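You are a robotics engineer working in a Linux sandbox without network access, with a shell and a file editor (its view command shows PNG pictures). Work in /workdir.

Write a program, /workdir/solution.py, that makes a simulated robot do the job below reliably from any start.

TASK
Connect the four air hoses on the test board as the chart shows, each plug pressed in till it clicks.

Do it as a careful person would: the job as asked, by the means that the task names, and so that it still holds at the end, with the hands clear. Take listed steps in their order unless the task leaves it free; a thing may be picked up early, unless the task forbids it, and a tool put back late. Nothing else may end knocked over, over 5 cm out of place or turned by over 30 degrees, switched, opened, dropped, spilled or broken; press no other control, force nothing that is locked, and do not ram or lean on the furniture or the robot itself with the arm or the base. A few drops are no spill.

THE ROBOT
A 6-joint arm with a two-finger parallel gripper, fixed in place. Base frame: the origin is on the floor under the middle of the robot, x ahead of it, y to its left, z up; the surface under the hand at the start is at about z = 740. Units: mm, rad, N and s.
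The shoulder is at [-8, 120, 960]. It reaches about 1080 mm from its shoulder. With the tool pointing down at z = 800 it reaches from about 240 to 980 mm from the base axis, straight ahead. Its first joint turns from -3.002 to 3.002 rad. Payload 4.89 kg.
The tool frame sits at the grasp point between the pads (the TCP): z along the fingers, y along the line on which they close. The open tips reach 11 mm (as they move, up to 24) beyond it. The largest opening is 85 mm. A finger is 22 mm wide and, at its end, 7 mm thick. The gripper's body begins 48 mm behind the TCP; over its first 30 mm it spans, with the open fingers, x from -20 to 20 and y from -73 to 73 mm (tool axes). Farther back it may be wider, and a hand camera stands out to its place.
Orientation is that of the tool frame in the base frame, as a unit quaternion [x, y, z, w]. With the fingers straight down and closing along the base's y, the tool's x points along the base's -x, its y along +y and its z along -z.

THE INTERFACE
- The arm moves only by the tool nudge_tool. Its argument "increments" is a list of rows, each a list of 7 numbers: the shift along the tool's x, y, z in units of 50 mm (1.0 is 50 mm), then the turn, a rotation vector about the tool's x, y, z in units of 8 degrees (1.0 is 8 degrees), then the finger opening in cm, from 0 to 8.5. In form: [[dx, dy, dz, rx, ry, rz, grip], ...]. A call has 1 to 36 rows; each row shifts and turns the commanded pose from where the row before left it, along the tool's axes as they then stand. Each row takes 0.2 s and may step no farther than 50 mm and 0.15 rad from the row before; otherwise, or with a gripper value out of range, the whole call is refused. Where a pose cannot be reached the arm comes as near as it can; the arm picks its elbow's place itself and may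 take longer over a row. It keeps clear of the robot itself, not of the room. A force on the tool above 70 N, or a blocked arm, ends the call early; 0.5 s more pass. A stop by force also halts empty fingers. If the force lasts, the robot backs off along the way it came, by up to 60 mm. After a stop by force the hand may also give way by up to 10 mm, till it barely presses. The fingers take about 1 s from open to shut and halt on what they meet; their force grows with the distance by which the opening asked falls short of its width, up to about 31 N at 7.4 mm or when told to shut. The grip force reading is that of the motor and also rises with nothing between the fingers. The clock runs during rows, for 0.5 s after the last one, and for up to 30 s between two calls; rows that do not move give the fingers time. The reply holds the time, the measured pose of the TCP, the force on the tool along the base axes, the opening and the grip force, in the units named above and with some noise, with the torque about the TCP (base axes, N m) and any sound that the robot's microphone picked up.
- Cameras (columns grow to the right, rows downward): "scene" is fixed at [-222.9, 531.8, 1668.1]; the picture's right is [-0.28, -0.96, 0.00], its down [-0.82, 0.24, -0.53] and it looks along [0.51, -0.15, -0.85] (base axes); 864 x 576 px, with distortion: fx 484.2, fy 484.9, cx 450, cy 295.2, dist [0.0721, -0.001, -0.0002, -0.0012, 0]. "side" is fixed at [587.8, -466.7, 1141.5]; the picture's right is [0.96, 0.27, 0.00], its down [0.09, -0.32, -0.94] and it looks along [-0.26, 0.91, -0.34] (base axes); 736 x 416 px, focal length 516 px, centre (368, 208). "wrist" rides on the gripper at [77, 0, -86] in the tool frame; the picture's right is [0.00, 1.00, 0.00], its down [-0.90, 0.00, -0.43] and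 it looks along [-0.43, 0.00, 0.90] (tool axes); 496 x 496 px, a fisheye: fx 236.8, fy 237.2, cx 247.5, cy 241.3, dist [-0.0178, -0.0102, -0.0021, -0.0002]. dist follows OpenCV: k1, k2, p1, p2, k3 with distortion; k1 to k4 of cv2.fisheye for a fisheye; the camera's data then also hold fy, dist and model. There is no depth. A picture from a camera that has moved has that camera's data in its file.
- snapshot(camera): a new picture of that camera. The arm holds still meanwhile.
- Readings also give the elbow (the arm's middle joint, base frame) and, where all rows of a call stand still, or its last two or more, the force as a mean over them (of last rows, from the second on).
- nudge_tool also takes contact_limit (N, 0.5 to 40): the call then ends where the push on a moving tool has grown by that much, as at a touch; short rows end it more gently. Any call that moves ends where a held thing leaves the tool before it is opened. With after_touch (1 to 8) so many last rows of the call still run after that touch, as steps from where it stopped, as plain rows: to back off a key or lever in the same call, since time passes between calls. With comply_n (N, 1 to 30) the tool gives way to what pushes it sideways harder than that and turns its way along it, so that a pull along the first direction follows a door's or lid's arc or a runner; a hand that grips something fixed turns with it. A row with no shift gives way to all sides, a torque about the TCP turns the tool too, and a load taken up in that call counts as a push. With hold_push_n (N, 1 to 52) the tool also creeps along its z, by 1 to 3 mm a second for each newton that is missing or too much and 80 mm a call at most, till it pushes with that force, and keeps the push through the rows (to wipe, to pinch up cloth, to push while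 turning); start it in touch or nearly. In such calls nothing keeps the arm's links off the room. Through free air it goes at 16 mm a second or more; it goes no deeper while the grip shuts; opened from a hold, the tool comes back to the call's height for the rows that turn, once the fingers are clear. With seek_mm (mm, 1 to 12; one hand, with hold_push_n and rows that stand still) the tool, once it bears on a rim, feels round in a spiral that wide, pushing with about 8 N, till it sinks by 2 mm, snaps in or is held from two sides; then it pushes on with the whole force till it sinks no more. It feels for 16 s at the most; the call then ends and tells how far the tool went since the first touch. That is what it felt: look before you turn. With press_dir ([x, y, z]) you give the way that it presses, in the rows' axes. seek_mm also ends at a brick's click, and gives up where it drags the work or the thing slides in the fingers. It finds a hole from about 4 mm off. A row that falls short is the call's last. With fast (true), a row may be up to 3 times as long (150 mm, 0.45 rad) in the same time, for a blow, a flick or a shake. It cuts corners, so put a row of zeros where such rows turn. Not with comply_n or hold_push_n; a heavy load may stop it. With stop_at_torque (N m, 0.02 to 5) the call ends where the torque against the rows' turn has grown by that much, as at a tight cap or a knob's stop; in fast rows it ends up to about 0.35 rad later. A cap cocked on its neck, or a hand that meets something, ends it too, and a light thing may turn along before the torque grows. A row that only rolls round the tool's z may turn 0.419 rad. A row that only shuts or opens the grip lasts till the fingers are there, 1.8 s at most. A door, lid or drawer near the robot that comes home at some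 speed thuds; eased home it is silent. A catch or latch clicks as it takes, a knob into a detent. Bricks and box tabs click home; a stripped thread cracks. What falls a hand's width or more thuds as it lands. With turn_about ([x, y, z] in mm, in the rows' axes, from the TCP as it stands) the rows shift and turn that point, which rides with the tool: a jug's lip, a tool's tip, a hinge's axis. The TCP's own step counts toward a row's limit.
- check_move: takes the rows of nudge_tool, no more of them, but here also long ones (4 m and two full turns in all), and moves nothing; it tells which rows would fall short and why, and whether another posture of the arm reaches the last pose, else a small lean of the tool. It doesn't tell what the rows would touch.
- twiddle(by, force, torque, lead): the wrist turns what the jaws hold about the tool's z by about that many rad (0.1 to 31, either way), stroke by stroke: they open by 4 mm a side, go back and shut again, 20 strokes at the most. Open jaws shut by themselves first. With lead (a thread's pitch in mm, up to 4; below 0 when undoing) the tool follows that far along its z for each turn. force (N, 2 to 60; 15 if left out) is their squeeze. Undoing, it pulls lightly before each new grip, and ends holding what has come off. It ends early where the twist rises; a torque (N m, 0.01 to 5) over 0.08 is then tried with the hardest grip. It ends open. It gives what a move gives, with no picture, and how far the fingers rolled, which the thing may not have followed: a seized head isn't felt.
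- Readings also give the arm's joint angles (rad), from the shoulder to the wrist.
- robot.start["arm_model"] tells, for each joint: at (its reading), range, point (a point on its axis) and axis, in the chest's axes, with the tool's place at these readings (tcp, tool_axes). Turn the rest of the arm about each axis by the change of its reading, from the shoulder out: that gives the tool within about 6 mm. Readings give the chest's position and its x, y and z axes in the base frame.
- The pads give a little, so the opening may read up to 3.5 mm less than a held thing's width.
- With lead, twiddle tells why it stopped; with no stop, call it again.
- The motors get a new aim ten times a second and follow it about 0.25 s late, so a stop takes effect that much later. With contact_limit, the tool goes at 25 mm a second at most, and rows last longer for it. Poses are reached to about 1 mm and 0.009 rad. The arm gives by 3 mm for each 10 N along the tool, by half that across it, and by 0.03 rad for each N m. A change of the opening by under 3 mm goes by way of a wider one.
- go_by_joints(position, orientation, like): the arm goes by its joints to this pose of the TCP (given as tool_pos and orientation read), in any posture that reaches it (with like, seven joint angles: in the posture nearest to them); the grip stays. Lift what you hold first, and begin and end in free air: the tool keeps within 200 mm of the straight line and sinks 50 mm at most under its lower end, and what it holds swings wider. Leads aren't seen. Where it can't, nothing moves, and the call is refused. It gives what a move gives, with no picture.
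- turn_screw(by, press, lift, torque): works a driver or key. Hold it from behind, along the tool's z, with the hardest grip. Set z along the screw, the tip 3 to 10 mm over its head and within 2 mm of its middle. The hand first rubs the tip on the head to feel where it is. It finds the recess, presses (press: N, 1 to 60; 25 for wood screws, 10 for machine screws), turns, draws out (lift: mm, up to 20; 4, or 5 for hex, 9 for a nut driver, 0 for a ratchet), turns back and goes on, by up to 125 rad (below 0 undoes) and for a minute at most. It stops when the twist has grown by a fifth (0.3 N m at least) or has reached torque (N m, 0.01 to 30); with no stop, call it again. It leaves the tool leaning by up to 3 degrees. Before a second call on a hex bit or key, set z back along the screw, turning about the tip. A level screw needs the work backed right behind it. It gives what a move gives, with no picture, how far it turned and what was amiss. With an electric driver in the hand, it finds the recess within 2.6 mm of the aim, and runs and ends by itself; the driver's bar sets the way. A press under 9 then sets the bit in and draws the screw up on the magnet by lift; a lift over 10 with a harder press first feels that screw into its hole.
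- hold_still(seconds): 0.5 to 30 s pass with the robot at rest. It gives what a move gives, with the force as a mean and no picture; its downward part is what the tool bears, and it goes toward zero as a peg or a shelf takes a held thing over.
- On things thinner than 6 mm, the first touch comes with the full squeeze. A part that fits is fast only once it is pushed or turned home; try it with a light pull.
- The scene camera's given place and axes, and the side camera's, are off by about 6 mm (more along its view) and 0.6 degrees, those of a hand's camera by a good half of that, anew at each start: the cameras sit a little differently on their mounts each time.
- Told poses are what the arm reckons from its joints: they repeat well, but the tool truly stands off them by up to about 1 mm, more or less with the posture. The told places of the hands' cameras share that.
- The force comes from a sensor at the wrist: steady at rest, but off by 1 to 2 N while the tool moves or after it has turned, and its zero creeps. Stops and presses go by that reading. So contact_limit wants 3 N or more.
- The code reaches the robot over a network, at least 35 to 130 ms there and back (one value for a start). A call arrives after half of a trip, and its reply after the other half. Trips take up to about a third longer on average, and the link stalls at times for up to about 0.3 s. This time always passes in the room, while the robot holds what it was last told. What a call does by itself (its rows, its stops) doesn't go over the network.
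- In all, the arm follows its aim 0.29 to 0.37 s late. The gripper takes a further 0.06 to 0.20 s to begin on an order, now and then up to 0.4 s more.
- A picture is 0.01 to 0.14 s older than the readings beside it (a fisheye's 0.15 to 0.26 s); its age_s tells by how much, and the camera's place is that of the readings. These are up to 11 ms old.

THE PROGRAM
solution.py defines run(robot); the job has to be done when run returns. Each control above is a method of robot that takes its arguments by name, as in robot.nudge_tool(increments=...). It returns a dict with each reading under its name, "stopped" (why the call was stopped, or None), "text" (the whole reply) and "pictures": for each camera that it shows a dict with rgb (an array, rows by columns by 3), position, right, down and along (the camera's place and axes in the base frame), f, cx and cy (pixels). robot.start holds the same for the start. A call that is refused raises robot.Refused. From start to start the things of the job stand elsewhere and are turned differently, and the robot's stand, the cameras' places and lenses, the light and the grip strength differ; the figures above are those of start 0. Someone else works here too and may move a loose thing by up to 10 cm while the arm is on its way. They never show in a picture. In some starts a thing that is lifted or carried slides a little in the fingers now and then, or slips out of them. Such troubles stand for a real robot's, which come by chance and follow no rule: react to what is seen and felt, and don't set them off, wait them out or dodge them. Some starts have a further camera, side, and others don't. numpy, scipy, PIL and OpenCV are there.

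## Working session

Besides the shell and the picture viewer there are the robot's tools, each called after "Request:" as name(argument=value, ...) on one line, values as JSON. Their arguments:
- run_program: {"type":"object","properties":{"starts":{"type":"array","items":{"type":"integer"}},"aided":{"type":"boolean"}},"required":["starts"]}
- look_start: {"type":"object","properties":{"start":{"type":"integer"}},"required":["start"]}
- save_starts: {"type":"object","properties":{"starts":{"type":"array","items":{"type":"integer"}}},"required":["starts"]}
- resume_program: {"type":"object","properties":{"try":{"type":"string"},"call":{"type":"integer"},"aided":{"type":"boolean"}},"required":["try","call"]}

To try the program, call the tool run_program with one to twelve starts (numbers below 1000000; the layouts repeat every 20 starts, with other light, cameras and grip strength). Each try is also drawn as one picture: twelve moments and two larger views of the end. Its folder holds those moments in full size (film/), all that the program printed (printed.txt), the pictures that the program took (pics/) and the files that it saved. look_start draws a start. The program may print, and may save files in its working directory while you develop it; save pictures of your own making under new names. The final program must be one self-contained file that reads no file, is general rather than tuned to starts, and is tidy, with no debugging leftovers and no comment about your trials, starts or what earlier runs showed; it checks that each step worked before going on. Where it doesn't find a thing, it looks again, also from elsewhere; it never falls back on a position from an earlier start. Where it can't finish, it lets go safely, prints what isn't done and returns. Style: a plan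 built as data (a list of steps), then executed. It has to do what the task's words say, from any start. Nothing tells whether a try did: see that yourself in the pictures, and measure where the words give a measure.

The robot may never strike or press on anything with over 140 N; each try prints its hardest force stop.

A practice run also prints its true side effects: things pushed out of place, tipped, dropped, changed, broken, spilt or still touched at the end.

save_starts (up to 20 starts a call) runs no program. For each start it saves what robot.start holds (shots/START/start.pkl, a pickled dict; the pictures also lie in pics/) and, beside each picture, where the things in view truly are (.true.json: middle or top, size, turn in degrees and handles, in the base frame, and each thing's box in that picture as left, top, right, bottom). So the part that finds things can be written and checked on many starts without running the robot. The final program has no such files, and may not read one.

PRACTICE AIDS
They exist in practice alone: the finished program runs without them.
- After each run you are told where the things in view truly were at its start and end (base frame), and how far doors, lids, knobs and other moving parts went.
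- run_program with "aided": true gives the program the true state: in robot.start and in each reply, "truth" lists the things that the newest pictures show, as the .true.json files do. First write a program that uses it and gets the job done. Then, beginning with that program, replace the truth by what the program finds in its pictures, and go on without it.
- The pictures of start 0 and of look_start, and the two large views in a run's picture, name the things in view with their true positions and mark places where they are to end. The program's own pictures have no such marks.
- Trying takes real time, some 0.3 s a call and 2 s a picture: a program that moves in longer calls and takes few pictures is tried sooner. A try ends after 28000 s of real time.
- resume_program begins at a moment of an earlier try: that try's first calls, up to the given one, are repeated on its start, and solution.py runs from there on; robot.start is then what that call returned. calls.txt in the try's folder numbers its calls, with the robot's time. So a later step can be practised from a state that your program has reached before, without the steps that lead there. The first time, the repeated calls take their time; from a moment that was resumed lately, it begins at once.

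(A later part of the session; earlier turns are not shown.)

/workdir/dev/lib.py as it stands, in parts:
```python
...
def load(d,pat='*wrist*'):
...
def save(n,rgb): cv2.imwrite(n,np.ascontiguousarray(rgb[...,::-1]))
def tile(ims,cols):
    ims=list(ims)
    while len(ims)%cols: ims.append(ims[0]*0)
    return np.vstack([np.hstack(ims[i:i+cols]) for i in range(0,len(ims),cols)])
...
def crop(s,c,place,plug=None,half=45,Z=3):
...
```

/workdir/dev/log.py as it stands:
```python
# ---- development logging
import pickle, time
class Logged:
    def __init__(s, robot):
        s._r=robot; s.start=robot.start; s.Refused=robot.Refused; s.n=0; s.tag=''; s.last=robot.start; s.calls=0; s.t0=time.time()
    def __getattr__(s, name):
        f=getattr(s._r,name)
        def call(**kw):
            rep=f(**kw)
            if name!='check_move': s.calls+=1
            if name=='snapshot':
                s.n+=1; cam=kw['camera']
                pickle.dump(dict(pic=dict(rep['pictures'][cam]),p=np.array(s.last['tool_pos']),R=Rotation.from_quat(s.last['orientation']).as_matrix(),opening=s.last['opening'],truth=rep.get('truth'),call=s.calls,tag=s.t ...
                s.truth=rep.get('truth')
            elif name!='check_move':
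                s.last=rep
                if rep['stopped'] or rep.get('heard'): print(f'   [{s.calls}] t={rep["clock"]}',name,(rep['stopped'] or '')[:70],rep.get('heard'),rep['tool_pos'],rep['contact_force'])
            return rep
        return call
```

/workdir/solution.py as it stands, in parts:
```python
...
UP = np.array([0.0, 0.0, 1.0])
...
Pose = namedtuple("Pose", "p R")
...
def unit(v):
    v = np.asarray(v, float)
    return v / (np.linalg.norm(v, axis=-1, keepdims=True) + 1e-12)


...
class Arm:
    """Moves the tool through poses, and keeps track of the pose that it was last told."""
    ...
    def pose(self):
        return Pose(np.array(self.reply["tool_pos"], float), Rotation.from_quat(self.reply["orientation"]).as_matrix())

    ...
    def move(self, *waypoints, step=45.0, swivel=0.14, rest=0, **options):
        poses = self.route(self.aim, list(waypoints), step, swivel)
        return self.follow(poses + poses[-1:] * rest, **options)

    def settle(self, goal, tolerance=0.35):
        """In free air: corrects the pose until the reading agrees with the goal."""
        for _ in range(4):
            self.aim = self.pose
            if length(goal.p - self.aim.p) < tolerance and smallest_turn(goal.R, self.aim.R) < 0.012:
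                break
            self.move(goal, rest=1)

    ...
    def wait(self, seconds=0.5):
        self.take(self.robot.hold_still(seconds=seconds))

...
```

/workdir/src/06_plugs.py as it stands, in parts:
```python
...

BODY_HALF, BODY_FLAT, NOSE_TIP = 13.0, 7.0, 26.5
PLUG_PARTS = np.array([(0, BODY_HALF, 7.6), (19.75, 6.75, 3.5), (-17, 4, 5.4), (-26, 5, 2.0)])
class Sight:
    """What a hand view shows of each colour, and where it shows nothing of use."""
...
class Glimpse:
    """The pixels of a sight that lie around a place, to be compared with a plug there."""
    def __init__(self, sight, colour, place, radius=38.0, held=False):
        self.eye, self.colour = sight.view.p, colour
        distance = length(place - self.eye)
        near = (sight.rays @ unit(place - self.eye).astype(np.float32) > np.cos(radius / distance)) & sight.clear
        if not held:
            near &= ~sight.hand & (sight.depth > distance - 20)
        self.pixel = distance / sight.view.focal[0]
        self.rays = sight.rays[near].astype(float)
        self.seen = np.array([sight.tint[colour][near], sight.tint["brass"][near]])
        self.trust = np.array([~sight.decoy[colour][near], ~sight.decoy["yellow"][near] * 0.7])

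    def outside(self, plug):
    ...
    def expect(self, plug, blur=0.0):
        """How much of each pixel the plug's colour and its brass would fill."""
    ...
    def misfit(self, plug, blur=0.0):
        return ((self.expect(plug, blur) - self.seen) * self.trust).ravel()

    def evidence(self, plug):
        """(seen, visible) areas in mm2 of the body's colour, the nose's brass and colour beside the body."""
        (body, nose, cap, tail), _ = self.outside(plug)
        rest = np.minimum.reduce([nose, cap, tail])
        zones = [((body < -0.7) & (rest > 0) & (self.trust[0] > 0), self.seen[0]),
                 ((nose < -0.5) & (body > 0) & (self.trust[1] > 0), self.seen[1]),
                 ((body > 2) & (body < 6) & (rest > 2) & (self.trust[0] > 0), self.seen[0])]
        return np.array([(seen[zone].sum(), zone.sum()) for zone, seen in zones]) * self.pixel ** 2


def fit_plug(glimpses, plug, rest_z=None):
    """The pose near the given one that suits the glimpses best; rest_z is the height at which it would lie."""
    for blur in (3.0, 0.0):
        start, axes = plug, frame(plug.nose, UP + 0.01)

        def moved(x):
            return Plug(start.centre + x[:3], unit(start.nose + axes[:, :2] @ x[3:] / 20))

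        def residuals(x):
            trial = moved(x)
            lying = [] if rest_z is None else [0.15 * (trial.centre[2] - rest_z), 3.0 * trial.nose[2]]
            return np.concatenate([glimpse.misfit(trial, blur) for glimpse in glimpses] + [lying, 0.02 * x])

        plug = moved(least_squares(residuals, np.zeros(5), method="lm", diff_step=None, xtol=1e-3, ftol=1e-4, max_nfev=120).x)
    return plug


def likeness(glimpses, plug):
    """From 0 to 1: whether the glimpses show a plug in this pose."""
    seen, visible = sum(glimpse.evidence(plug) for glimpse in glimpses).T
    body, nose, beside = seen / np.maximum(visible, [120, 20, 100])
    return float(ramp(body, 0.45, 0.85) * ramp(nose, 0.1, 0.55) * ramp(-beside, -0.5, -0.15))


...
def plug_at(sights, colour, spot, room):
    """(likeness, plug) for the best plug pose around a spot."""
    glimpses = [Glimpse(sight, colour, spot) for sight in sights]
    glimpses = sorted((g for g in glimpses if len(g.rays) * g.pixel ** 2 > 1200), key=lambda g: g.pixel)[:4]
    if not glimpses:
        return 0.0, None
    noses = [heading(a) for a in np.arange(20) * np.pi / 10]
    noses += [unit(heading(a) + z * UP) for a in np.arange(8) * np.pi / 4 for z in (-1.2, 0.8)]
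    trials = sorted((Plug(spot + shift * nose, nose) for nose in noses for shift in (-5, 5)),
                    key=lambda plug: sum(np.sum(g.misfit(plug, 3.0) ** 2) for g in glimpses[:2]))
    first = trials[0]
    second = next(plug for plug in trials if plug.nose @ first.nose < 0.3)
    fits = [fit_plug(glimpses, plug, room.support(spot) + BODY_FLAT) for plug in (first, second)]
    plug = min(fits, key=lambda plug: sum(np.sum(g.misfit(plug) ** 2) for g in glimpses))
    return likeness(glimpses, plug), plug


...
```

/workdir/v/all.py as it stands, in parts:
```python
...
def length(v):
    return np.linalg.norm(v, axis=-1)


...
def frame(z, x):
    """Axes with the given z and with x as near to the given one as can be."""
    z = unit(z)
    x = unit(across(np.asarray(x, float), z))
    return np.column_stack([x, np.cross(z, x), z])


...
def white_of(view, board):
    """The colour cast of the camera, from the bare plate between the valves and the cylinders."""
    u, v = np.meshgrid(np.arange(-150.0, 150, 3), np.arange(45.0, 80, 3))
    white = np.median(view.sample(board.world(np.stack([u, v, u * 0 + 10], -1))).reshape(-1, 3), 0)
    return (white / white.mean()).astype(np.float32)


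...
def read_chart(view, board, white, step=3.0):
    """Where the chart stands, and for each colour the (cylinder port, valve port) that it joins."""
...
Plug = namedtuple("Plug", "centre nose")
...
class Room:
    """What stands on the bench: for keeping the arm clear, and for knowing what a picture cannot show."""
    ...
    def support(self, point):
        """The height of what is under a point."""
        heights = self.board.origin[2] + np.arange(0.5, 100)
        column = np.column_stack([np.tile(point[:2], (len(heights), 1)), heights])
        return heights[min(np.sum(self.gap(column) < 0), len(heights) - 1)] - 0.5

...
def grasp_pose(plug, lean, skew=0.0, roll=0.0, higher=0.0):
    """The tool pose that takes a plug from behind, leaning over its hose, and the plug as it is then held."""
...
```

View /workdir/v/a.png

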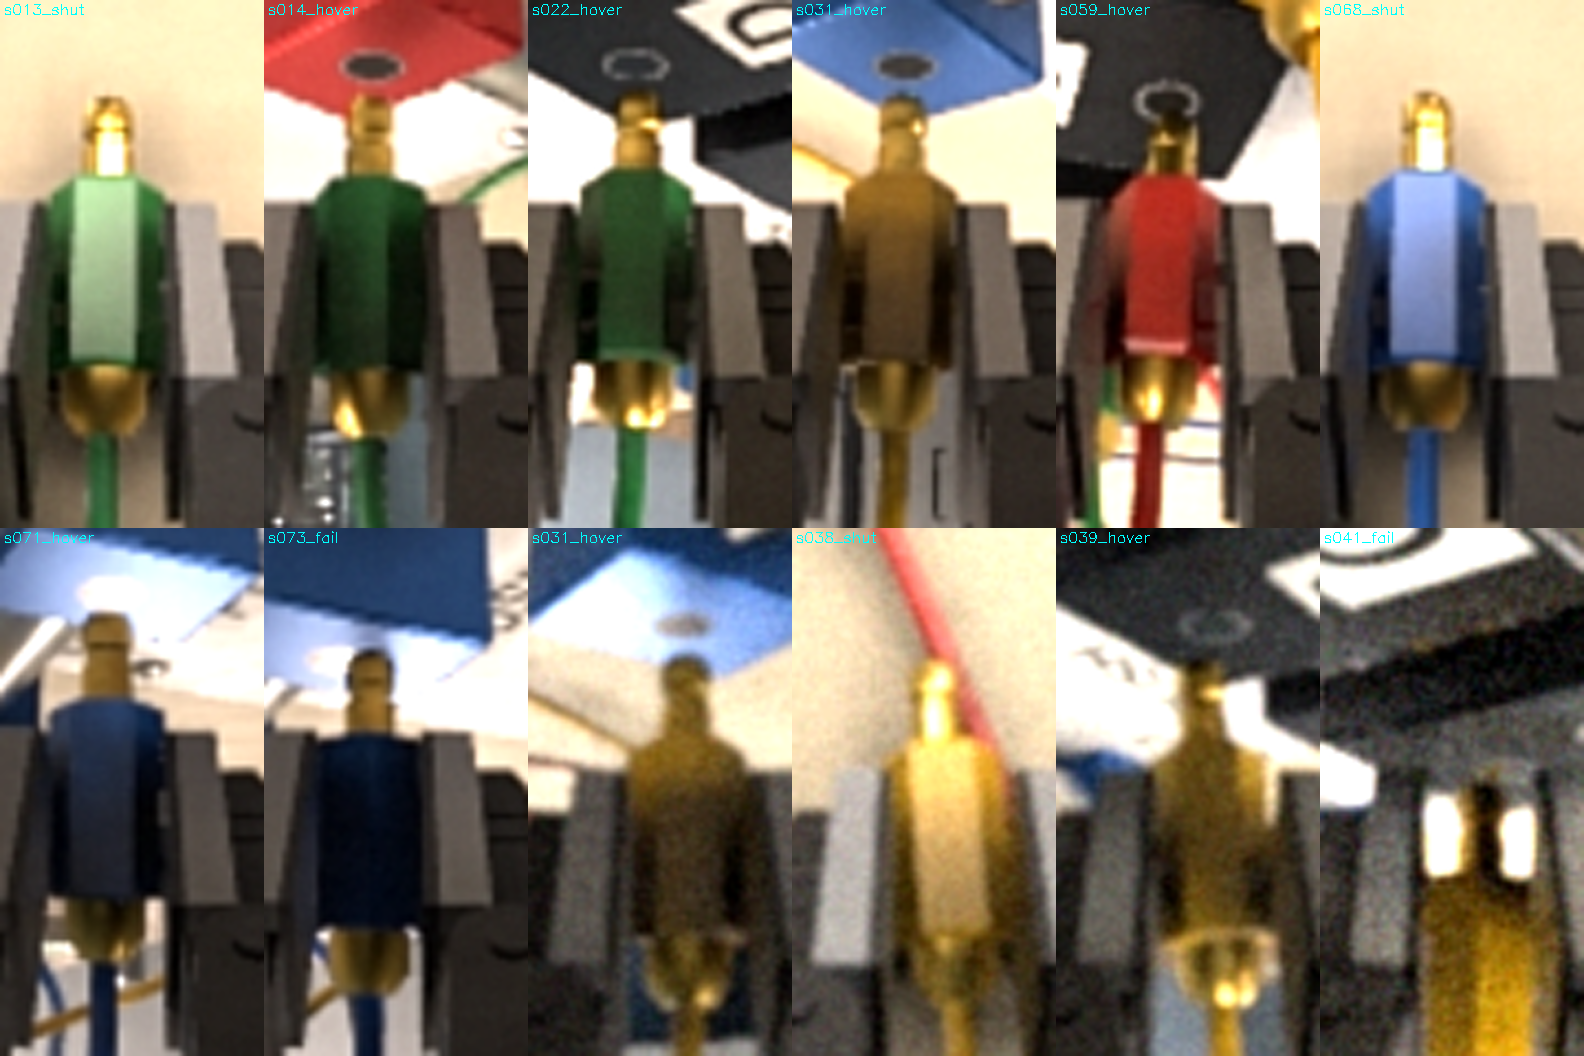

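```bash
cd /workdir && python -c "
import pickle
print(pickle.load(open('runs/009_start0/s014_wrist_hover.pkl','rb'))['call'])"; sed -n 36,44p runs/009_start0/calls.txt
cat > dev/e8.py <<'E'
def run(robot):
    np.set_printoptions(precision=1,suppress=True,linewidth=200)
    st=pickle.load(open('/workdir/shots/0/start.pkl','rb')); now=robot.start
    print(list(now))
    robot=Logged(robot); robot.start=st; arm=Arm(robot); arm.grip=0; arm.wait(); arm.aim=arm.pose
    H=arm.aim; h=unit(H.R[:,2]*[1,1,0]); s=np.cross(UP,h); z0=H.p[2]-19
    def tz():
        robot.snapshot(camera='wrist'); return [(t['centre'][2],t['tilt']) for t in robot.truth if t['name']=='green plug' and t['centre'][2]>780]
    def at(z,d=0*UP): return Pose(np.r_[(H.p+d)[:2],z0+z],H.R)
    for d in (4.5*h,3.2*h,2.4*h,1.6*h,-1.6*h,-2.4*h,-3.2*h,2.4*s):
        arm.move(at(17,d)); arm.settle(at(17,d)); arm.wait(); f0=arm.force; p0=arm.pose.p
        arm.move(at(10.5,d),step=1.5,rest=3); e=arm.pose.p-H.p
        print('poke %.1f %.1f'%((p0-H.p)@h,(p0-H.p)@s),'z %.1f'%(arm.pose.p[2]-z0),'h %.1f s %.1f'%(e@h,e@s),'F',np.array([h,s,UP])@(arm.force-f0),arm.opening)
        arm.move(at(17,d))
    arm.move(at(17)); arm.settle(at(17)); arm.wait(); f0=arm.force; out=''
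    for z in np.arange(12,-10,-1.5):
        arm.heard=''; arm.move(at(z),rest=3); out+=' %.1f:%.1f%s'%(arm.pose.p[2]-z0,(arm.force-f0)[2],arm.heard.strip())
    print('in',out,tz(),arm.opening); out=''
    for z in np.arange(-4,18,1.5):
        arm.heard=''; arm.move(at(z),rest=3); out+=' %.1f:%.1f%s%s'%(arm.pose.p[2]-z0,(arm.force-f0)[2],arm.heard.strip(),tz()[0][0])
    print('out',out,arm.opening); out=''
    for z in np.arange(12,-10,-1.5):
        arm.heard=''; arm.move(at(z),rest=3); out+=' %.1f:%.1f%s'%(arm.pose.p[2]-z0,(arm.force-f0)[2],arm.heard.strip())
    print('in',out,tz(),arm.opening)
E
cat src/0*.py dev/log.py dev/e8.py > solution.py
```

```text
39
36 76.9 s nudge_tool
37 78.0 s nudge_tool
38 79.2 s nudge_tool
39 80.3 s nudge_tool
40 80.4 s snapshot
41 81.9 s nudge_tool
42 83.4 s nudge_tool
43 84.9 s nudge_tool
44 85.8 s nudge_tool
```

Request:
resume_program(try="009_start0", call=39, aided=true)

```text
start 0: the program ran to its end; ended at 235 s after 129 calls; force stops 0; side effects: al green plug0 is still touched; picture: runs/010_start0/film.png
truly, at the start (base frame, mm): blue air hose middle [681.0, 184.0, 743.0]; blue plug middle [571.0, 129.0, 747.0], turned -49.0 degrees; blue plug middle [610.0, 83.0, 747.0], turned -49.0 degrees; yellow air hose middle [109.0, 581.0, 743.0]; yellow plug middle [22.0, 494.0, 747.0], turned -31.0 degrees; yellow plug middle [73.0, 463.0, 747.0], turned -31.0 degrees; red air hose middle [3.0, 692.0, 743.0]; red plug middle [-59.0, 585.0, 747.0], turned -16.0 degrees; red plug middle [-1.0, 569.0, 747.0], turned -16.0 degrees; green air hose middle [527.0, 168.0, 743.0]; green plug middle [422.0, 104.0, 747.0], turned -45.0 degrees; green plug middle [464.0, 62.0, 747.0], turned -45.0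 degrees; hose chart middle [541.0, 622.0, 873.0], turned -53.0 degrees
truly, at the end (base frame, mm): blue air hose middle [681.0, 184.0, 743.0]; blue plug middle [571.0, 129.0, 747.0], turned -49.0 degrees; blue plug middle [610.0, 83.0, 747.0], turned -49.0 degrees; yellow air hose middle [109.0, 581.0, 743.0]; yellow plug middle [22.0, 494.0, 747.0], turned -31.0 degrees; yellow plug middle [73.0, 463.0, 747.0], turned -31.0 degrees; red air hose middle [3.0, 692.0, 743.0]; red plug middle [-59.0, 585.0, 747.0], turned -16.0 degrees; red plug middle [-1.0, 569.0, 747.0], turned -16.0 degrees; green air hose middle [534.0, 305.0, 781.0]; green plug middle [479.0, 402.0, 803.0], turned -153.0 degrees; green plug middle [482.0, 140.0, 747.0], turned -18.0 degrees; hose chart middle [541.0, 622.0, 873.0], turned -53.0 degrees
['stopped', 'text', 'clock', 'tool_pos', 'orientation', 'contact_force', 'wrist_torque', 'opening', 'gripper_force', 'joint angles', 'elbow', "joints allow a turn about the tool's z of", 'chest position', 'chest axes', 'truth', 'pictures', 'arm_model']
poke 4.6 -0.5 z 12.1 h 4.4 s -0.0 F [0.2 0.2 5.1] 15.6
poke 3.2 0.5 z 11.1 h 3.0 s 0.3 F [-0.7  0.8  1.2] 15.6
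poke 2.7 -1.0 z 11.0 h 2.7 s -0.8 F [-0.9  0.8  1. ] 15.6
poke 0.8 -0.3 z 10.0 h 1.3 s -0.0 F [0.4 0.3 1.1] 15.6
poke -1.8 0.7 z 12.1 h -2.2 s 0.8 F [ 0.8 -0.4  6. ] 15.6
poke -2.5 -0.1 z 12.1 h -2.7 s -0.1 F [ 0.  -0.6  5.9] 15.6
poke -2.6 0.0 z 12.0 h -3.5 s 0.3 F [ 0.5 -0.1  3.3] 15.6
poke 0.2 2.5 z 12.1 h 0.1 s 2.5 F [0.4 0.  5.1] 15.6
   [79] t=181.2 nudge_tool  snap [478.9, 419.1, 821.1] [0.5, -7.1, 8.9]
in  12.7:0.1 10.9:0.4 9.3:2.2 8.5:3.8 6.8:4.0 5.7:3.7 5.0:6.2 4.2:8.9 3.7:10.5 3.1:13.1 0.9:10.8 -0.8:12.1snap -0.9:16.4 -1.0:19.4 -1.3:24.3 [(803.0, 3)] 15.3
   [102] t=202.7 nudge_tool  pop [478.8, 418.9, 831.4] [3.9, -5.1, -4.1]
out  -1.2:12.0803.0 -1.2:6.3803.0 -1.1:3.5803.0 -1.1:-2.2803.0 -1.0:-6.3803.0 0.4:-10.1804.0 1.9:-10.3806.0 5.7:-4.0809.0 7.1:-3.2811.0 9.5:-1.3pop813.0 10.4:-0.5814.0 12.4:-0.1816.0 14.4:-0.3818.0 15.2:-0.2819.0 17.3:-0.1821.0 15.3
   [125] t=229.8 nudge_tool  snap [479.0, 419.2, 820.6] [0.1, -6.9, 7.8]
in  11.7:-0.2 10.8:-0.3 9.1:1.5 8.2:3.4 7.7:4.6 5.4:4.2 4.8:6.1 4.4:7.8 3.6:10.0 3.1:11.8 1.0:10.8 -1.3:10.8snap -1.5:13.3 -1.6:19.1 -1.6:21.6 [(803.0, 2)] 14.3
```

```bash
cd /workdir && python - <<'E'
s=open('src/06_plugs.py').read()
s=s.replace('''        self.trust = np.array([~sight.decoy[colour][near], ~sight.decoy["yellow"][near] * 0.7])
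''','''        self.sure = ~np.array([sight.decoy[colour][near], sight.decoy["yellow"][near]])
''')
s=s.replace('''        return ((self.expect(plug, blur) - self.seen) * self.trust).ravel()
''','''        """Colour that the plug leaves unexplained counts only where nothing else of that colour stands."""
        miss = self.expect(plug, blur) - self.seen
        return (np.where(self.sure, miss, np.maximum(miss, 0)) * [[1.0], [0.7]]).ravel()
''')
s=s.replace("(body < -0.7) & (rest > 0) & (self.trust[0] > 0)","(body < -0.7) & (rest > 0) & self.sure[0]").replace("(body > 0) & (self.trust[1] > 0)","(body > 0) & self.sure[1]").replace("(rest > 2) & (self.trust[0] > 0)","(rest > 2) & self.sure[0]")
a=s.index('def fit_plug'); b=s.index('def likeness')
s=s[:a]+'''def fit_plug(glimpses, plug, strain):
    """The pose near the given one that suits the glimpses best; strain(plug) tells how unlikely a pose is."""
    for blur in (3.0, 0.0):
        start, axes = plug, frame(plug.nose, UP + 0.01)

        def moved(x):
            return Plug(start.centre + x[:3], unit(start.nose + axes[:, :2] @ x[3:] / 20))

        def residuals(x):
            return np.concatenate([glimpse.misfit(moved(x), blur) for glimpse in glimpses] + [strain(moved(x)), 0.02 * x])

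        plug = moved(least_squares(residuals, np.zeros(5), method="lm", xtol=1e-3, ftol=1e-4, max_nfev=120).x)
    return plug


'''+s[b:]
s=s.replace('''    fits = [fit_plug(glimpses, plug, room.support(spot) + BODY_FLAT) for plug in (first, second)]
''','''    rest_z = room.support(spot) + BODY_FLAT
    fits = [fit_plug(glimpses, plug, lambda trial: [0.3 * (trial.centre[2] - rest_z), 4 * trial.nose[2]])
            for plug in (first, second)]
''')
s+='''def held_plug(sight, colour, held):
    """(how much of its body is seen, its pose in the tool frame) for the plug that was taken as held."""
    tool = sight.view.tool
    start = Plug(tool.p + tool.R @ held.centre, tool.R @ held.nose)
    glimpse = Glimpse(sight, colour, start.centre, held=True)
    axes = np.column_stack([tool.R[:, 1], np.cross(start.nose, tool.R[:, 1]), start.nose])

    def strain(trial):
        slide = (trial.centre - start.centre - GRIP_BEHIND * (trial.nose - start.nose)) @ axes
        return np.r_[slide * [3, 2.5, 0.2], (trial.nose @ axes)[:2] * [30, 14]]

    plug = fit_plug([glimpse], start, strain)
    seen, visible = glimpse.evidence(plug)[0]
    return seen / max(visible, 1), Plug((plug.centre - tool.p) @ tool.R, plug.nose @ tool.R)


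'''
s=s.replace("BODY_HALF, BODY_FLAT, NOSE_TIP = 13.0, 7.0, 26.5","BODY_HALF, BODY_FLAT, NOSE_TIP, GRIP_BEHIND = 13.0, 7.0, 26.5, 6.0")
open('src/06_plugs.py','w').write(s)
E
cat > dev/th.py <<'E'
exec(open('dev/lib.py').read())
ims=[]
for d in sys.argv[1:]:
    b,vs=load(d); white=white_of(vs[0],b); chart,ports=read_chart(vs[4],b,white); room=Room(b,chart,None)
    for v in vs:
        if not any(k in v.name for k in ('hover','shut')): continue
        T=[t for t in v.x['truth'] if 'plug' in t['name'] and length(t['centre']-v.tool.p)<45]
        if not T: continue
        t=T[0]; c=t['name'].split()[0]
        a=np.arcsin(-v.tool.R[2,2]) if 'hover' in v.name else np.arccos(-v.tool.R[2,2])
        held=grasp_pose(Plug(np.zeros(3),np.array([1.,0,0])),a)[1]
        s=Sight(v,white,room); sc,p=held_plug(s,c,held); A=np.column_stack([held.nose,np.cross(held.nose,[0,1,0]),[0,1,0]])
        l=((t['centre']-v.tool.p-[0,0,.6])@v.tool.R-held.centre-3*held.nose)@A
        print(d[-7:],v.name[-18:-4].ljust(15),c[0],'%.2f'%sc,'est',((p.centre+3*p.nose-held.centre-3*held.nose)@A).round(1),'pitch %5.1f skew %5.1f'%tuple(np.degrees(p.nose@A)[1:]),'| true',l.round(1),t['tilt'],v.opening)
        if 'hover' in v.name: ims.append(crop(s,c,v.tool.p+v.tool.R@held.centre,Plug(v.tool.p+v.tool.R@p.centre,v.tool.R@p.nose),half=55,Z=3)[:,85:-85])
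save('v/a.png',tile(ims,10))
E
python dev/th.py runs/009_start0 runs/009_start12 runs/009_start5 runs/009_start1
```

```text
_start0 013_wrist_shut  g 0.75 est [-0.8  0.4 -0.2] pitch   4.4 skew   0.0 | true [-0.3 -0.3  0. ] 90 16.0
_start0 14_wrist_hover  g 0.95 est [-1.   1.  -0.3] pitch   4.0 skew  -0.6 | true [-0.9 -0.8  0.4] 2 15.6
_start0 021_wrist_shut  g 0.88 est [ 0.3  0.6 -0. ] pitch   5.3 skew   0.3 | true [ 0.5  0.6 -0.2] 90 16.0
_start0 22_wrist_hover  g 0.81 est [0.  1.2 0.1] pitch   3.7 skew   0.5 | true [ 1.3  0.2 -0.5] 1 16.0
_start0 030_wrist_shut  y 0.67 est [-0.2  0.8 -0.1] pitch   3.9 skew   0.1 | true [-0.2  0.5  0.1] 90 16.0
_start0 31_wrist_hover  y 0.49 est [ 0.9  2.4 -0.3] pitch  10.5 skew   0.0 | true [ 0.9 -0.8 -0.3] 1 16.0
_start0 038_wrist_shut  y 0.53 est [-0.7 -0.  -0.2] pitch   1.3 skew  -0.6 | true [ 0.4  0.8 -0.6] 90 16.0
_start0 39_wrist_hover  y 0.63 est [1.  1.8 0. ] pitch   3.8 skew   0.4 | true [ 0.2 -1.   0.3] 3 16.0
_start0 048_wrist_shut  r 0.88 est [-0.8  0.6 -0. ] pitch   3.1 skew   0.2 | true [-1.   0.3 -0.3] 90 16.0
_start0 51_wrist_hover  r 0.57 est [-0.9  0.7 -0.5] pitch   1.5 skew   0.0 | true [-0.1 -0.3 -0.1] 3 16.0
_start0 058_wrist_shut  r 0.94 est [0.6 1.4 0.1] pitch   7.7 skew   2.7 | true [ 1.2  2.  -0.1] 85 16.3
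_start0 59_wrist_hover  r 0.95 est [ 1.6  0.2 -0.2] pitch   0.5 skew   2.2 | true [2.9 1.  0.2] 2 16.3
_start0 068_wrist_shut  b 0.90 est [-0.2  0.4 -0.2] pitch   2.9 skew  -0.1 | true [-0.4 -0.4 -0.3] 90 16.0
_start0 71_wrist_hover  b 0.72 est [-0.3  0.5 -0.1] pitch  -0.9 skew   0.0 | true [ 0.2 -2.7  0.2] 10 16.0
start12 013_wrist_shut  g 0.87 est [-0.6  0.7  0.1] pitch   5.7 skew   0.2 | true [-0.  0.  0.] 90 16.0
start12 14_wrist_hover  g 0.73 est [-1.   1.6 -0.1] pitch   5.7 skew   0.6 | true [ 0.3 -1.  -0.2] 1 16.0
start12 021_wrist_shut  g 0.98 est [1.2 0.5 0.4] pitch   4.1 skew   1.1 | true [ 2.1 -0.7  0.2] 89 14.0
start12 22_wrist_hover  g 0.97 est [1.6 1.9 0.4] pitch   3.9 skew   1.0 | true [ 1.5 -1.4  1. ] 1 14.0
start12 030_wrist_shut  y 0.66 est [-0.8  0.1  0.3] pitch   1.0 skew   0.5 | true [0.2 0.8 0.3] 90 16.0
start12 31_wrist_hover  y 0.38 est [1.1 3.5 0.2] pitch  14.6 skew   0.1 | true [0.9 0.6 0.1] 0 16.0
start12 038_wrist_shut  y 0.67 est [-1.7  0.2 -0.3] pitch   1.6 skew  -3.0 | true [ 0.9  3.5 -0.7] 90 16.4
start12 39_wrist_hover  y 0.75 est [ 0.   2.8 -0.2] pitch   9.1 skew  -2.3 | true [0.7 3.  0.1] 4 16.4
_start5 013_wrist_shut  g 0.95 est [-1.4  0.4  0.4] pitch   4.3 skew   0.2 | true [-1.4  0.4  0.3] 90 16.0
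_start5 16_wrist_hover  g 0.83 est [-1.2  1.6  0.3] pitch   3.3 skew   0.7 | true [-1.4 -1.   0.3] 1 16.0
_start5 023_wrist_shut  g 0.99 est [-0.6 -0.3  0.4] pitch   1.8 skew  -0.1 | true [-1.4  0.2  0.2] 90 16.0
_start5 24_wrist_hover  g 0.00 est [-0.7  1.3  0.6] pitch   1.6 skew   0.6 | true [-0.6 -0.4 -0.4] 1 16.0
_start1 013_wrist_shut  g 0.84 est [-0.8  0.4  0.1] pitch   5.3 skew   0.1 | true [-0.8  0.1  0.2] 90 16.1
_start1 16_wrist_hover  g 0.87 est [-0.8  0.9 -0.6] pitch   1.8 skew  -0.1 | true [-0.8 -1.   0.6] 4 16.1
```

View /workdir/v/a.png

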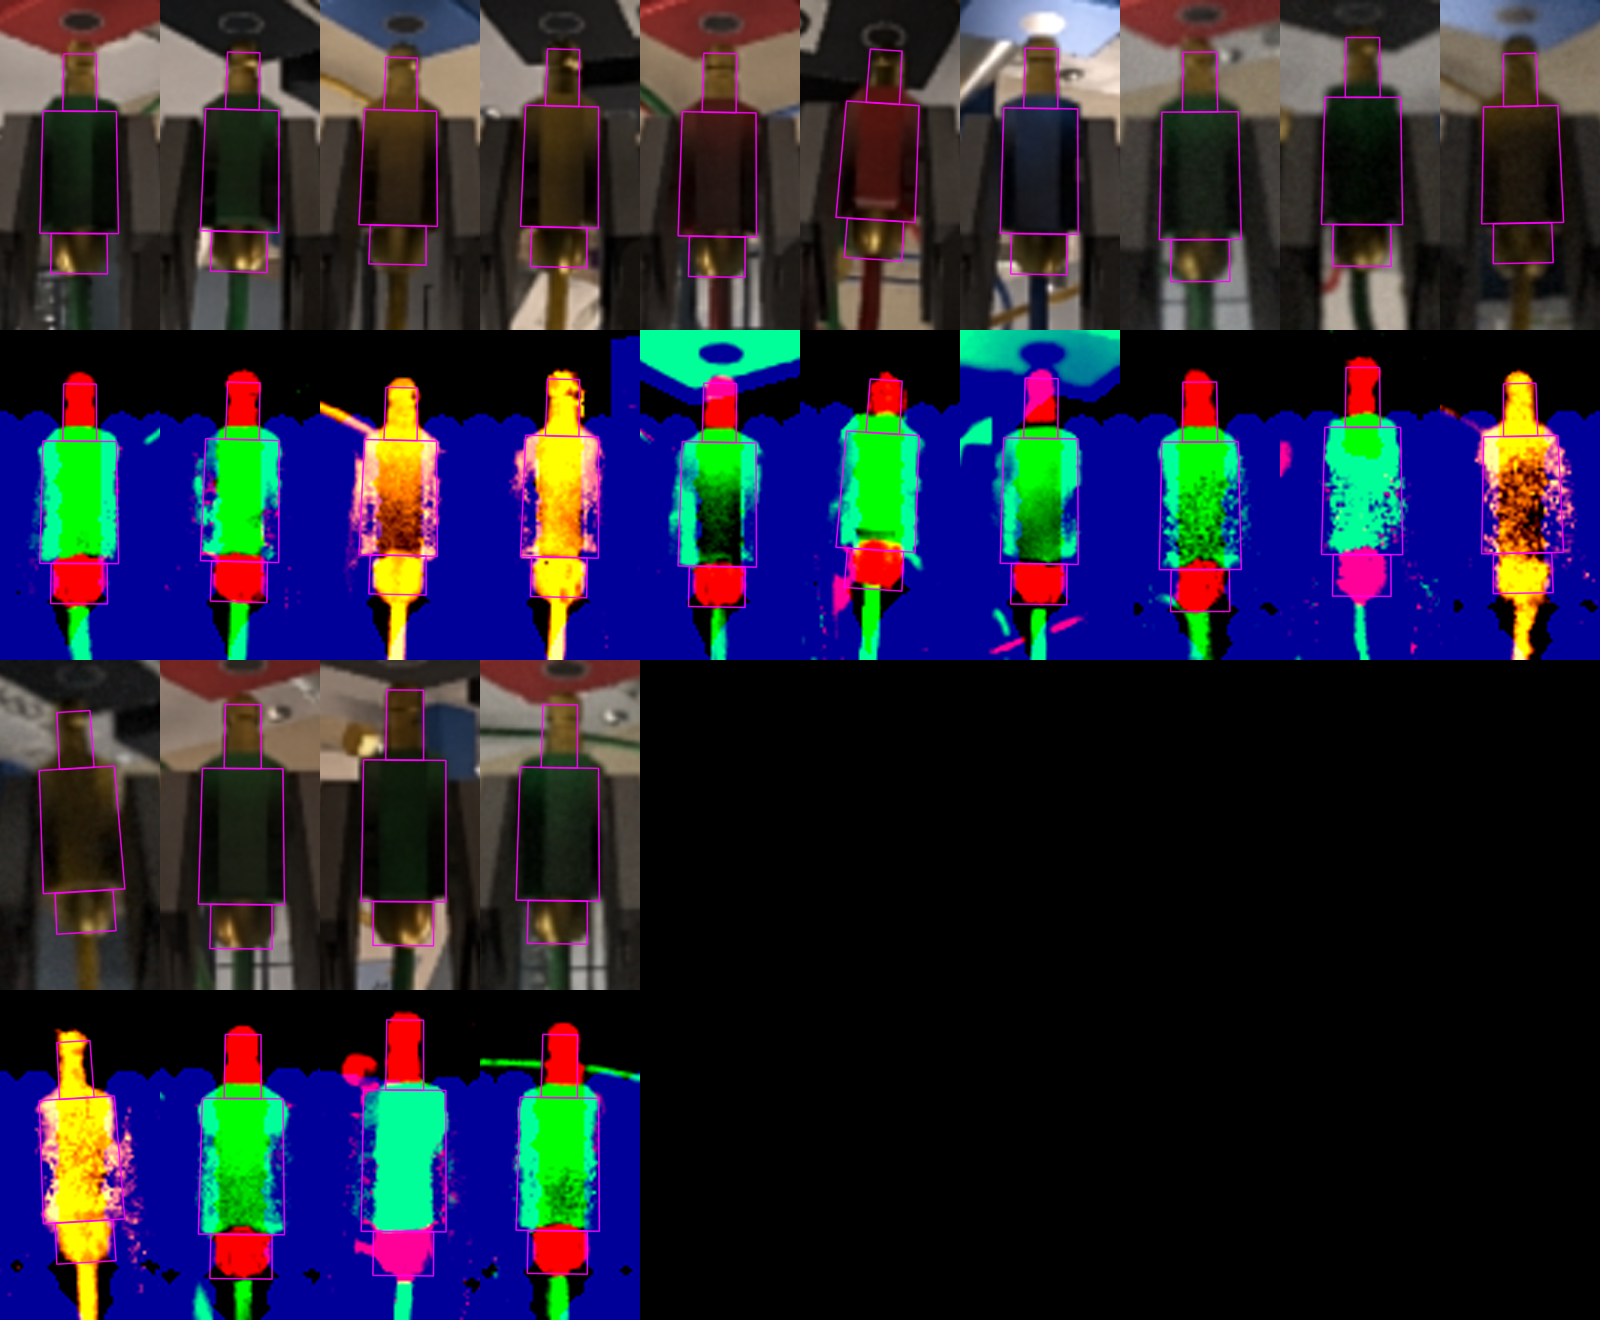

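```bash
cd /workdir && wc -l src/*.py dev/*.py && cat src/01_base.py src/02_arm.py
```

```text
  149 src/01_base.py
  156 src/02_arm.py
  131 src/03_board.py
   57 src/04_chart.py
  100 src/05_room.py
  180 src/06_plugs.py
  108 src/07_planner.py
   55 dev/base0.py
   28 dev/cam0.py
   30 dev/e1.py
   31 dev/e2.py
   44 dev/e3.py
   34 dev/e4.py
   31 dev/e5.py
   47 dev/e6.py
  108 dev/e7.py
   24 dev/e8.py
   41 dev/lib.py
   19 dev/log.py
    9 dev/m1.py
    9 dev/m2.py
   52 dev/m3.py
   24 dev/m4.py
   29 dev/m5.py
   41 dev/m6.py
   19 dev/m7.py
   10 dev/m8.py
   27 dev/m9.py
   13 dev/mont.py
   11 dev/seat.py
   16 dev/th.py
   22 dev/tp.py
 1655 total
"""Connects the four air hoses of the test board as its chart shows.

Units are mm, rad and N; positions are in the robot's base frame unless a name says otherwise.
The board frame has u along the valve row (A to D), v toward the cylinders and z up from the bench.
"""
import itertools
from collections import namedtuple

import cv2
import numpy as np
from scipy import ndimage
from scipy.optimize import least_squares
from scipy.spatial.transform import Rotation

UP = np.array([0.0, 0.0, 1.0])
BENCH_Z = 740.0

Pose = namedtuple("Pose", "p R")


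class Trouble(Exception):
    """A step did not work out."""


# ---------------------------------------------------------------- geometry

def unit(v):
    v = np.asarray(v, float)
    return v / (np.linalg.norm(v, axis=-1, keepdims=True) + 1e-12)


def length(v):
    return np.linalg.norm(v, axis=-1)


def turn(rotvec):
    return Rotation.from_rotvec(rotvec).as_matrix()


def heading(angle):
    return np.array([np.cos(angle), np.sin(angle), 0.0])


def bearing(v):
    return float(np.arctan2(v[1], v[0]))


def angle_between(a, b):
    return float(np.arccos(np.clip(unit(a) @ unit(b), -1, 1)))


def across(v, axis):
    """The part of v that is square to the unit vector axis."""
    return v - axis * (v @ axis)


def frame(z, x):
    """Axes with the given z and with x as near to the given one as can be."""
    z = unit(z)
    x = unit(across(np.asarray(x, float), z))
    return np.column_stack([x, np.cross(z, x), z])


def shifted(pose, by):
    return Pose(pose.p + by, pose.R)


def peak_offset(a, b, c):
    """Where the parabola through three evenly spaced values peaks, from the middle one."""
    bend = a - 2 * b + c
    return 0.5 * (a - c) / bend if bend < 0 else 0.0


def ramp(x, low, high):
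    return np.clip((x - low) / (high - low), 0, 1)


def smallest_turn(a, b):
    """The angle between two sets of axes."""
    return float(Rotation.from_matrix(a.T @ b).magnitude())


# ---------------------------------------------------------------- cameras

def told_pose(picture):
    axes = np.column_stack([picture["right"], picture["down"], picture["along"]])
    return Pose(np.array(picture["position"], float), Rotation.from_matrix(axes).as_matrix())


class View:
    """A picture with its camera; mount corrects the camera's told place and axes."""

    def __init__(self, picture, told=None, mount=np.zeros(6)):
        self.rgb = np.ascontiguousarray(picture["rgb"])
        self.told = told or told_pose(picture)
        self.focal = np.array([picture["f"], picture.get("fy", picture["f"])], float)
        self.centre = np.array([picture["cx"], picture["cy"]], float)
        self.dist = np.array(picture.get("dist", np.zeros(5)), float)
        self.fisheye = picture.get("model") == "fisheye"
        self.remount(mount)

    def remount(self, mount):
        self.p = self.told.p + self.told.R @ mount[:3]
        self.R = self.told.R @ turn(mount[3:])

    def lens(self, angle):
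        """How far from the picture's centre, in focal lengths, a fisheye shows this angle."""
        s, k = angle * angle, self.dist
        return angle * (1 + s * (k[0] + s * (k[1] + s * (k[2] + s * k[3]))))

    def project(self, points, field=1.2):
        """Pixel of each point; points outside the lens's field land far off the picture."""
        q = (np.asarray(points, float) - self.p) @ self.R
        x, y, z = q[..., 0], q[..., 1], q[..., 2]
        r, k = np.hypot(x, y) + 1e-9, self.dist
        angle = np.arctan2(r, z)
        if self.fisheye:
            xy = q[..., :2] * (self.lens(angle) / r)[..., None]
        else:
            x, y = x / np.maximum(z, 1e-6), y / np.maximum(z, 1e-6)
            s = np.minimum(x * x + y * y, 9.0)
            gain = 1 + s * (k[0] + s * (k[1] + s * k[4]))
            xy = np.stack([x * gain + 2 * k[2] * x * y + k[3] * (s + 2 * x * x),
                           y * gain + k[2] * (s + 2 * y * y) + 2 * k[3] * x * y], -1)
        return np.where((angle < field)[..., None], xy * self.focal + self.centre, -1000.0)

    def sample(self, points, image=None, smooth=cv2.INTER_LINEAR):
        """The picture, or a map of the same size, at a grid of points."""
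        pixel = self.project(points).astype(np.float32)
        return cv2.remap(self.rgb if image is None else image, pixel[..., 0], pixel[..., 1], smooth)


class HandView(View):
    """A picture of the wrist's fisheye, with the pose and the opening of the hand that took it."""

    def __init__(self, picture, tool_at, opening, camera, mount):
        axes = told_pose(picture).R
        self.tool, self.opening = Pose(tool_at, axes @ camera.R.T), opening
        super().__init__(picture, Pose(tool_at + self.tool.R @ camera.p, axes), mount)

    def rays(self):
        """The direction in which each pixel looks."""
        height, width = self.rgb.shape[:2]
        xy = (np.stack(np.meshgrid(np.arange(width), np.arange(height)), -1) - self.centre) / self.focal
        angles = np.linspace(0, 1.6, 800)
        angle = np.interp(length(xy), self.lens(angles), angles)[..., None]
        return (np.concatenate([unit(xy) * np.sin(angle), np.cos(angle)], -1) @ self.R.T).astype(np.float32)


# ---------------------------------------------------------------- the arm

class Kinematics:
    """Joint angles and link places for tool poses, in the elbow-up posture of the start."""

    def __init__(self, start):
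        model = start["arm_model"]
        point = np.array(model["point"]) + np.array(start["chest position"])
        tcp = np.array(model["tcp"]) + np.array(start["chest position"])
        side, tool_z = unit(model["axis"][1]), np.array(model["tool_axes"][2])
        self.base = point[0]
        self.tool_length = (tcp - point[5]) @ tool_z
        wrist = tcp - self.tool_length * tool_z
        self.upper_arm = length(across(point[3] - point[1], side))
        self.forearm = length(across(point[4] - point[3], side))
        self.wrist_link = length(across(wrist - point[4], side))
        self.shoulder_side, self.elbow_side, self.wrist_side = (
            (p - self.base) @ side for p in (point[1], point[3], wrist))
        self.limits = np.array(model["range"])[[0, 1, 3, 4, 5, 6]]

    def solve(self, p, R):
        """For N poses: joint angles (N, 6; NaN out of reach) and the places of the joints."""
        x, z = R[:, :, 0], R[:, :, 2]
        wrist = p - self.tool_length * z
        d = wrist - self.base
        with np.errstate(invalid="ignore"):
            swing = np.arctan2(d[:, 1], d[:, 0]) - np.arcsin(self.wrist_side / length(d[:, :2]))
            ahead = np.stack([np.cos(swing), np.sin(swing), 0 * swing], -1)
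            side = np.cross(UP, ahead)
            pitch = np.arctan2(-np.sum(z * ahead, -1), -z[:, 2])
            link = np.cos(pitch)[:, None] * ahead - np.sin(pitch)[:, None] * UP
            knuckle = wrist - self.wrist_link * link
            out, up = np.sum((knuckle - self.base) * ahead, -1), knuckle[:, 2] - self.base[2]
            a, b = self.upper_arm, self.forearm
            bend = np.arccos((out ** 2 + up ** 2 - a * a - b * b) / (2 * a * b))
            lean = np.arctan2(out, up) - np.arctan2(b * np.sin(bend), a + b * np.cos(bend))
            tip = np.arccos(np.sum(z * side, -1))
            roll = np.arctan2(-np.sum(x * np.cross(z, link), -1), -np.sum(x * link, -1))
        elbow = self.base + a * (np.sin(lean)[:, None] * ahead + np.cos(lean)[:, None] * UP)
        joints = np.stack([swing, lean, bend, lean + bend - pitch, tip, roll], -1)
        return joints, dict(wrist=wrist, knuckle=knuckle, elbow=elbow, side=side)

    @staticmethod
    def axes(joints):
        """The tool's axes at these joint angles."""
        swing, lean, bend, nod, tip, roll = joints
        ahead = heading(swing)
        side, pitch = np.cross(UP, ahead), lean + bend - nod
        link = np.cos(pitch) * ahead - np.sin(pitch) * UP
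        z = np.cos(tip) * side - np.sin(tip) * (np.sin(pitch) * ahead + np.cos(pitch) * UP)
        return frame(z, -link * np.cos(roll) - np.cross(z, link) * np.sin(roll))

    def between(self, a, b, step=45.0, swivel=0.14):
        """Poses from a to b: the TCP goes straight and the wrist turns the way its joints allow."""
        ends, _ = self.solve(np.array([a.p, b.p]), np.array([a.R, b.R]))
        if np.isnan(ends).any():
            raise Trouble("a pose is out of reach")
        blend = [self.axes(q) for q in np.linspace(ends[0], ends[1], 9)]
        angle = 8 * max(smallest_turn(r, s) for r, s in zip(blend, blend[1:]))
        count = max(1, int(np.ceil(max(length(b.p - a.p) / step, angle / swivel))))
        return [Pose(a.p + t * (b.p - a.p), self.axes(ends[0] + t * (ends[1] - ends[0])))
                for t in np.arange(1, count + 1) / count]


class Arm:
    """Moves the tool through poses, and keeps track of the pose that it was last told."""

    MAX_ROWS = 36

    def __init__(self, robot):
        self.robot = robot
        self.kin = Kinematics(robot.start)
        self.reply = robot.start
        self.grip = min(self.opening, 85.0)
        self.aim = self.pose
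        camera = told_pose(robot.start["pictures"]["wrist"])
        self.camera = Pose((camera.p - self.aim.p) @ self.aim.R, self.aim.R.T @ camera.R)
        self.mount = np.zeros(6)
        self.heard = ""

    @property
    def pose(self):
        return Pose(np.array(self.reply["tool_pos"], float), Rotation.from_quat(self.reply["orientation"]).as_matrix())

    @property
    def force(self):
        return np.array(self.reply.get("mean force", self.reply["contact_force"]), float)

    @property
    def opening(self):
        return float(self.reply["opening"])

    def take(self, reply):
        self.reply = reply
        self.heard += " " + str(reply.get("heard") or "")

    def rows(self, start, poses):
        rows = []
        for a, b in zip([start] + poses, poses):
            spin = Rotation.from_matrix(a.R.T @ b.R).as_rotvec()
            rows.append([float(v) for v in (*(a.R.T @ (b.p - a.p) / 50), *(spin / np.radians(8)), self.grip / 10)])
        return rows

    def route(self, start, waypoints, step=45.0, swivel=0.14):
        return [pose for a, b in zip([start] + waypoints, waypoints)
                for pose in self.kin.between(a, b, step, swivel)]

    def can_reach(self, *waypoints):
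        """Whether the robot expects to pass through these poses without falling short."""
        poses = self.route(self.aim, list(waypoints), step=400, swivel=0.7)
        try:
            return not self.robot.check_move(increments=self.rows(self.aim, poses)).get("would fall short")
        except self.robot.Refused:
            return False

    def follow(self, poses, **options):
        """Goes through the poses, one row each. Tells whether the last one was reached."""
        for i in range(0, len(poses), self.MAX_ROWS):
            part = poses[i:i + self.MAX_ROWS]
            self.take(self.robot.nudge_tool(increments=self.rows(self.aim, part), **options))
            self.aim = part[-1]
            if self.reply["stopped"] or length(self.pose.p - self.aim.p) > 14:
                self.aim = self.pose
                return False
        return True

    def move(self, *waypoints, step=45.0, swivel=0.14, rest=0, **options):
        poses = self.route(self.aim, list(waypoints), step, swivel)
        return self.follow(poses + poses[-1:] * rest, **options)

    def settle(self, goal, tolerance=0.35):
        """In free air: corrects the pose until the reading agrees with the goal."""
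        for _ in range(4):
            self.aim = self.pose
            if length(goal.p - self.aim.p) < tolerance and smallest_turn(goal.R, self.aim.R) < 0.012:
                break
            self.move(goal, rest=1)

        self.grip = opening
        self.follow([self.aim])

    def wait(self, seconds=0.5):
        self.take(self.robot.hold_still(seconds=seconds))

    def picture(self):
        """A wrist picture; the arm has to be at rest."""
        picture = self.robot.snapshot(camera="wrist")["pictures"]["wrist"]
        return HandView(picture, self.pose.p, self.opening, self.camera, self.mount)

    def gaze(self, target, distance, facing, lean=0.0):
        """A tool pose that shows the target clear of the fingers; the tool leans toward facing."""
        R = frame(np.sin(lean) * facing - np.cos(lean) * UP, -facing)
        return Pose(target - distance * unit(R[:, 2] - 0.1 * R[:, 0]) - R @ self.camera.p, R)
```

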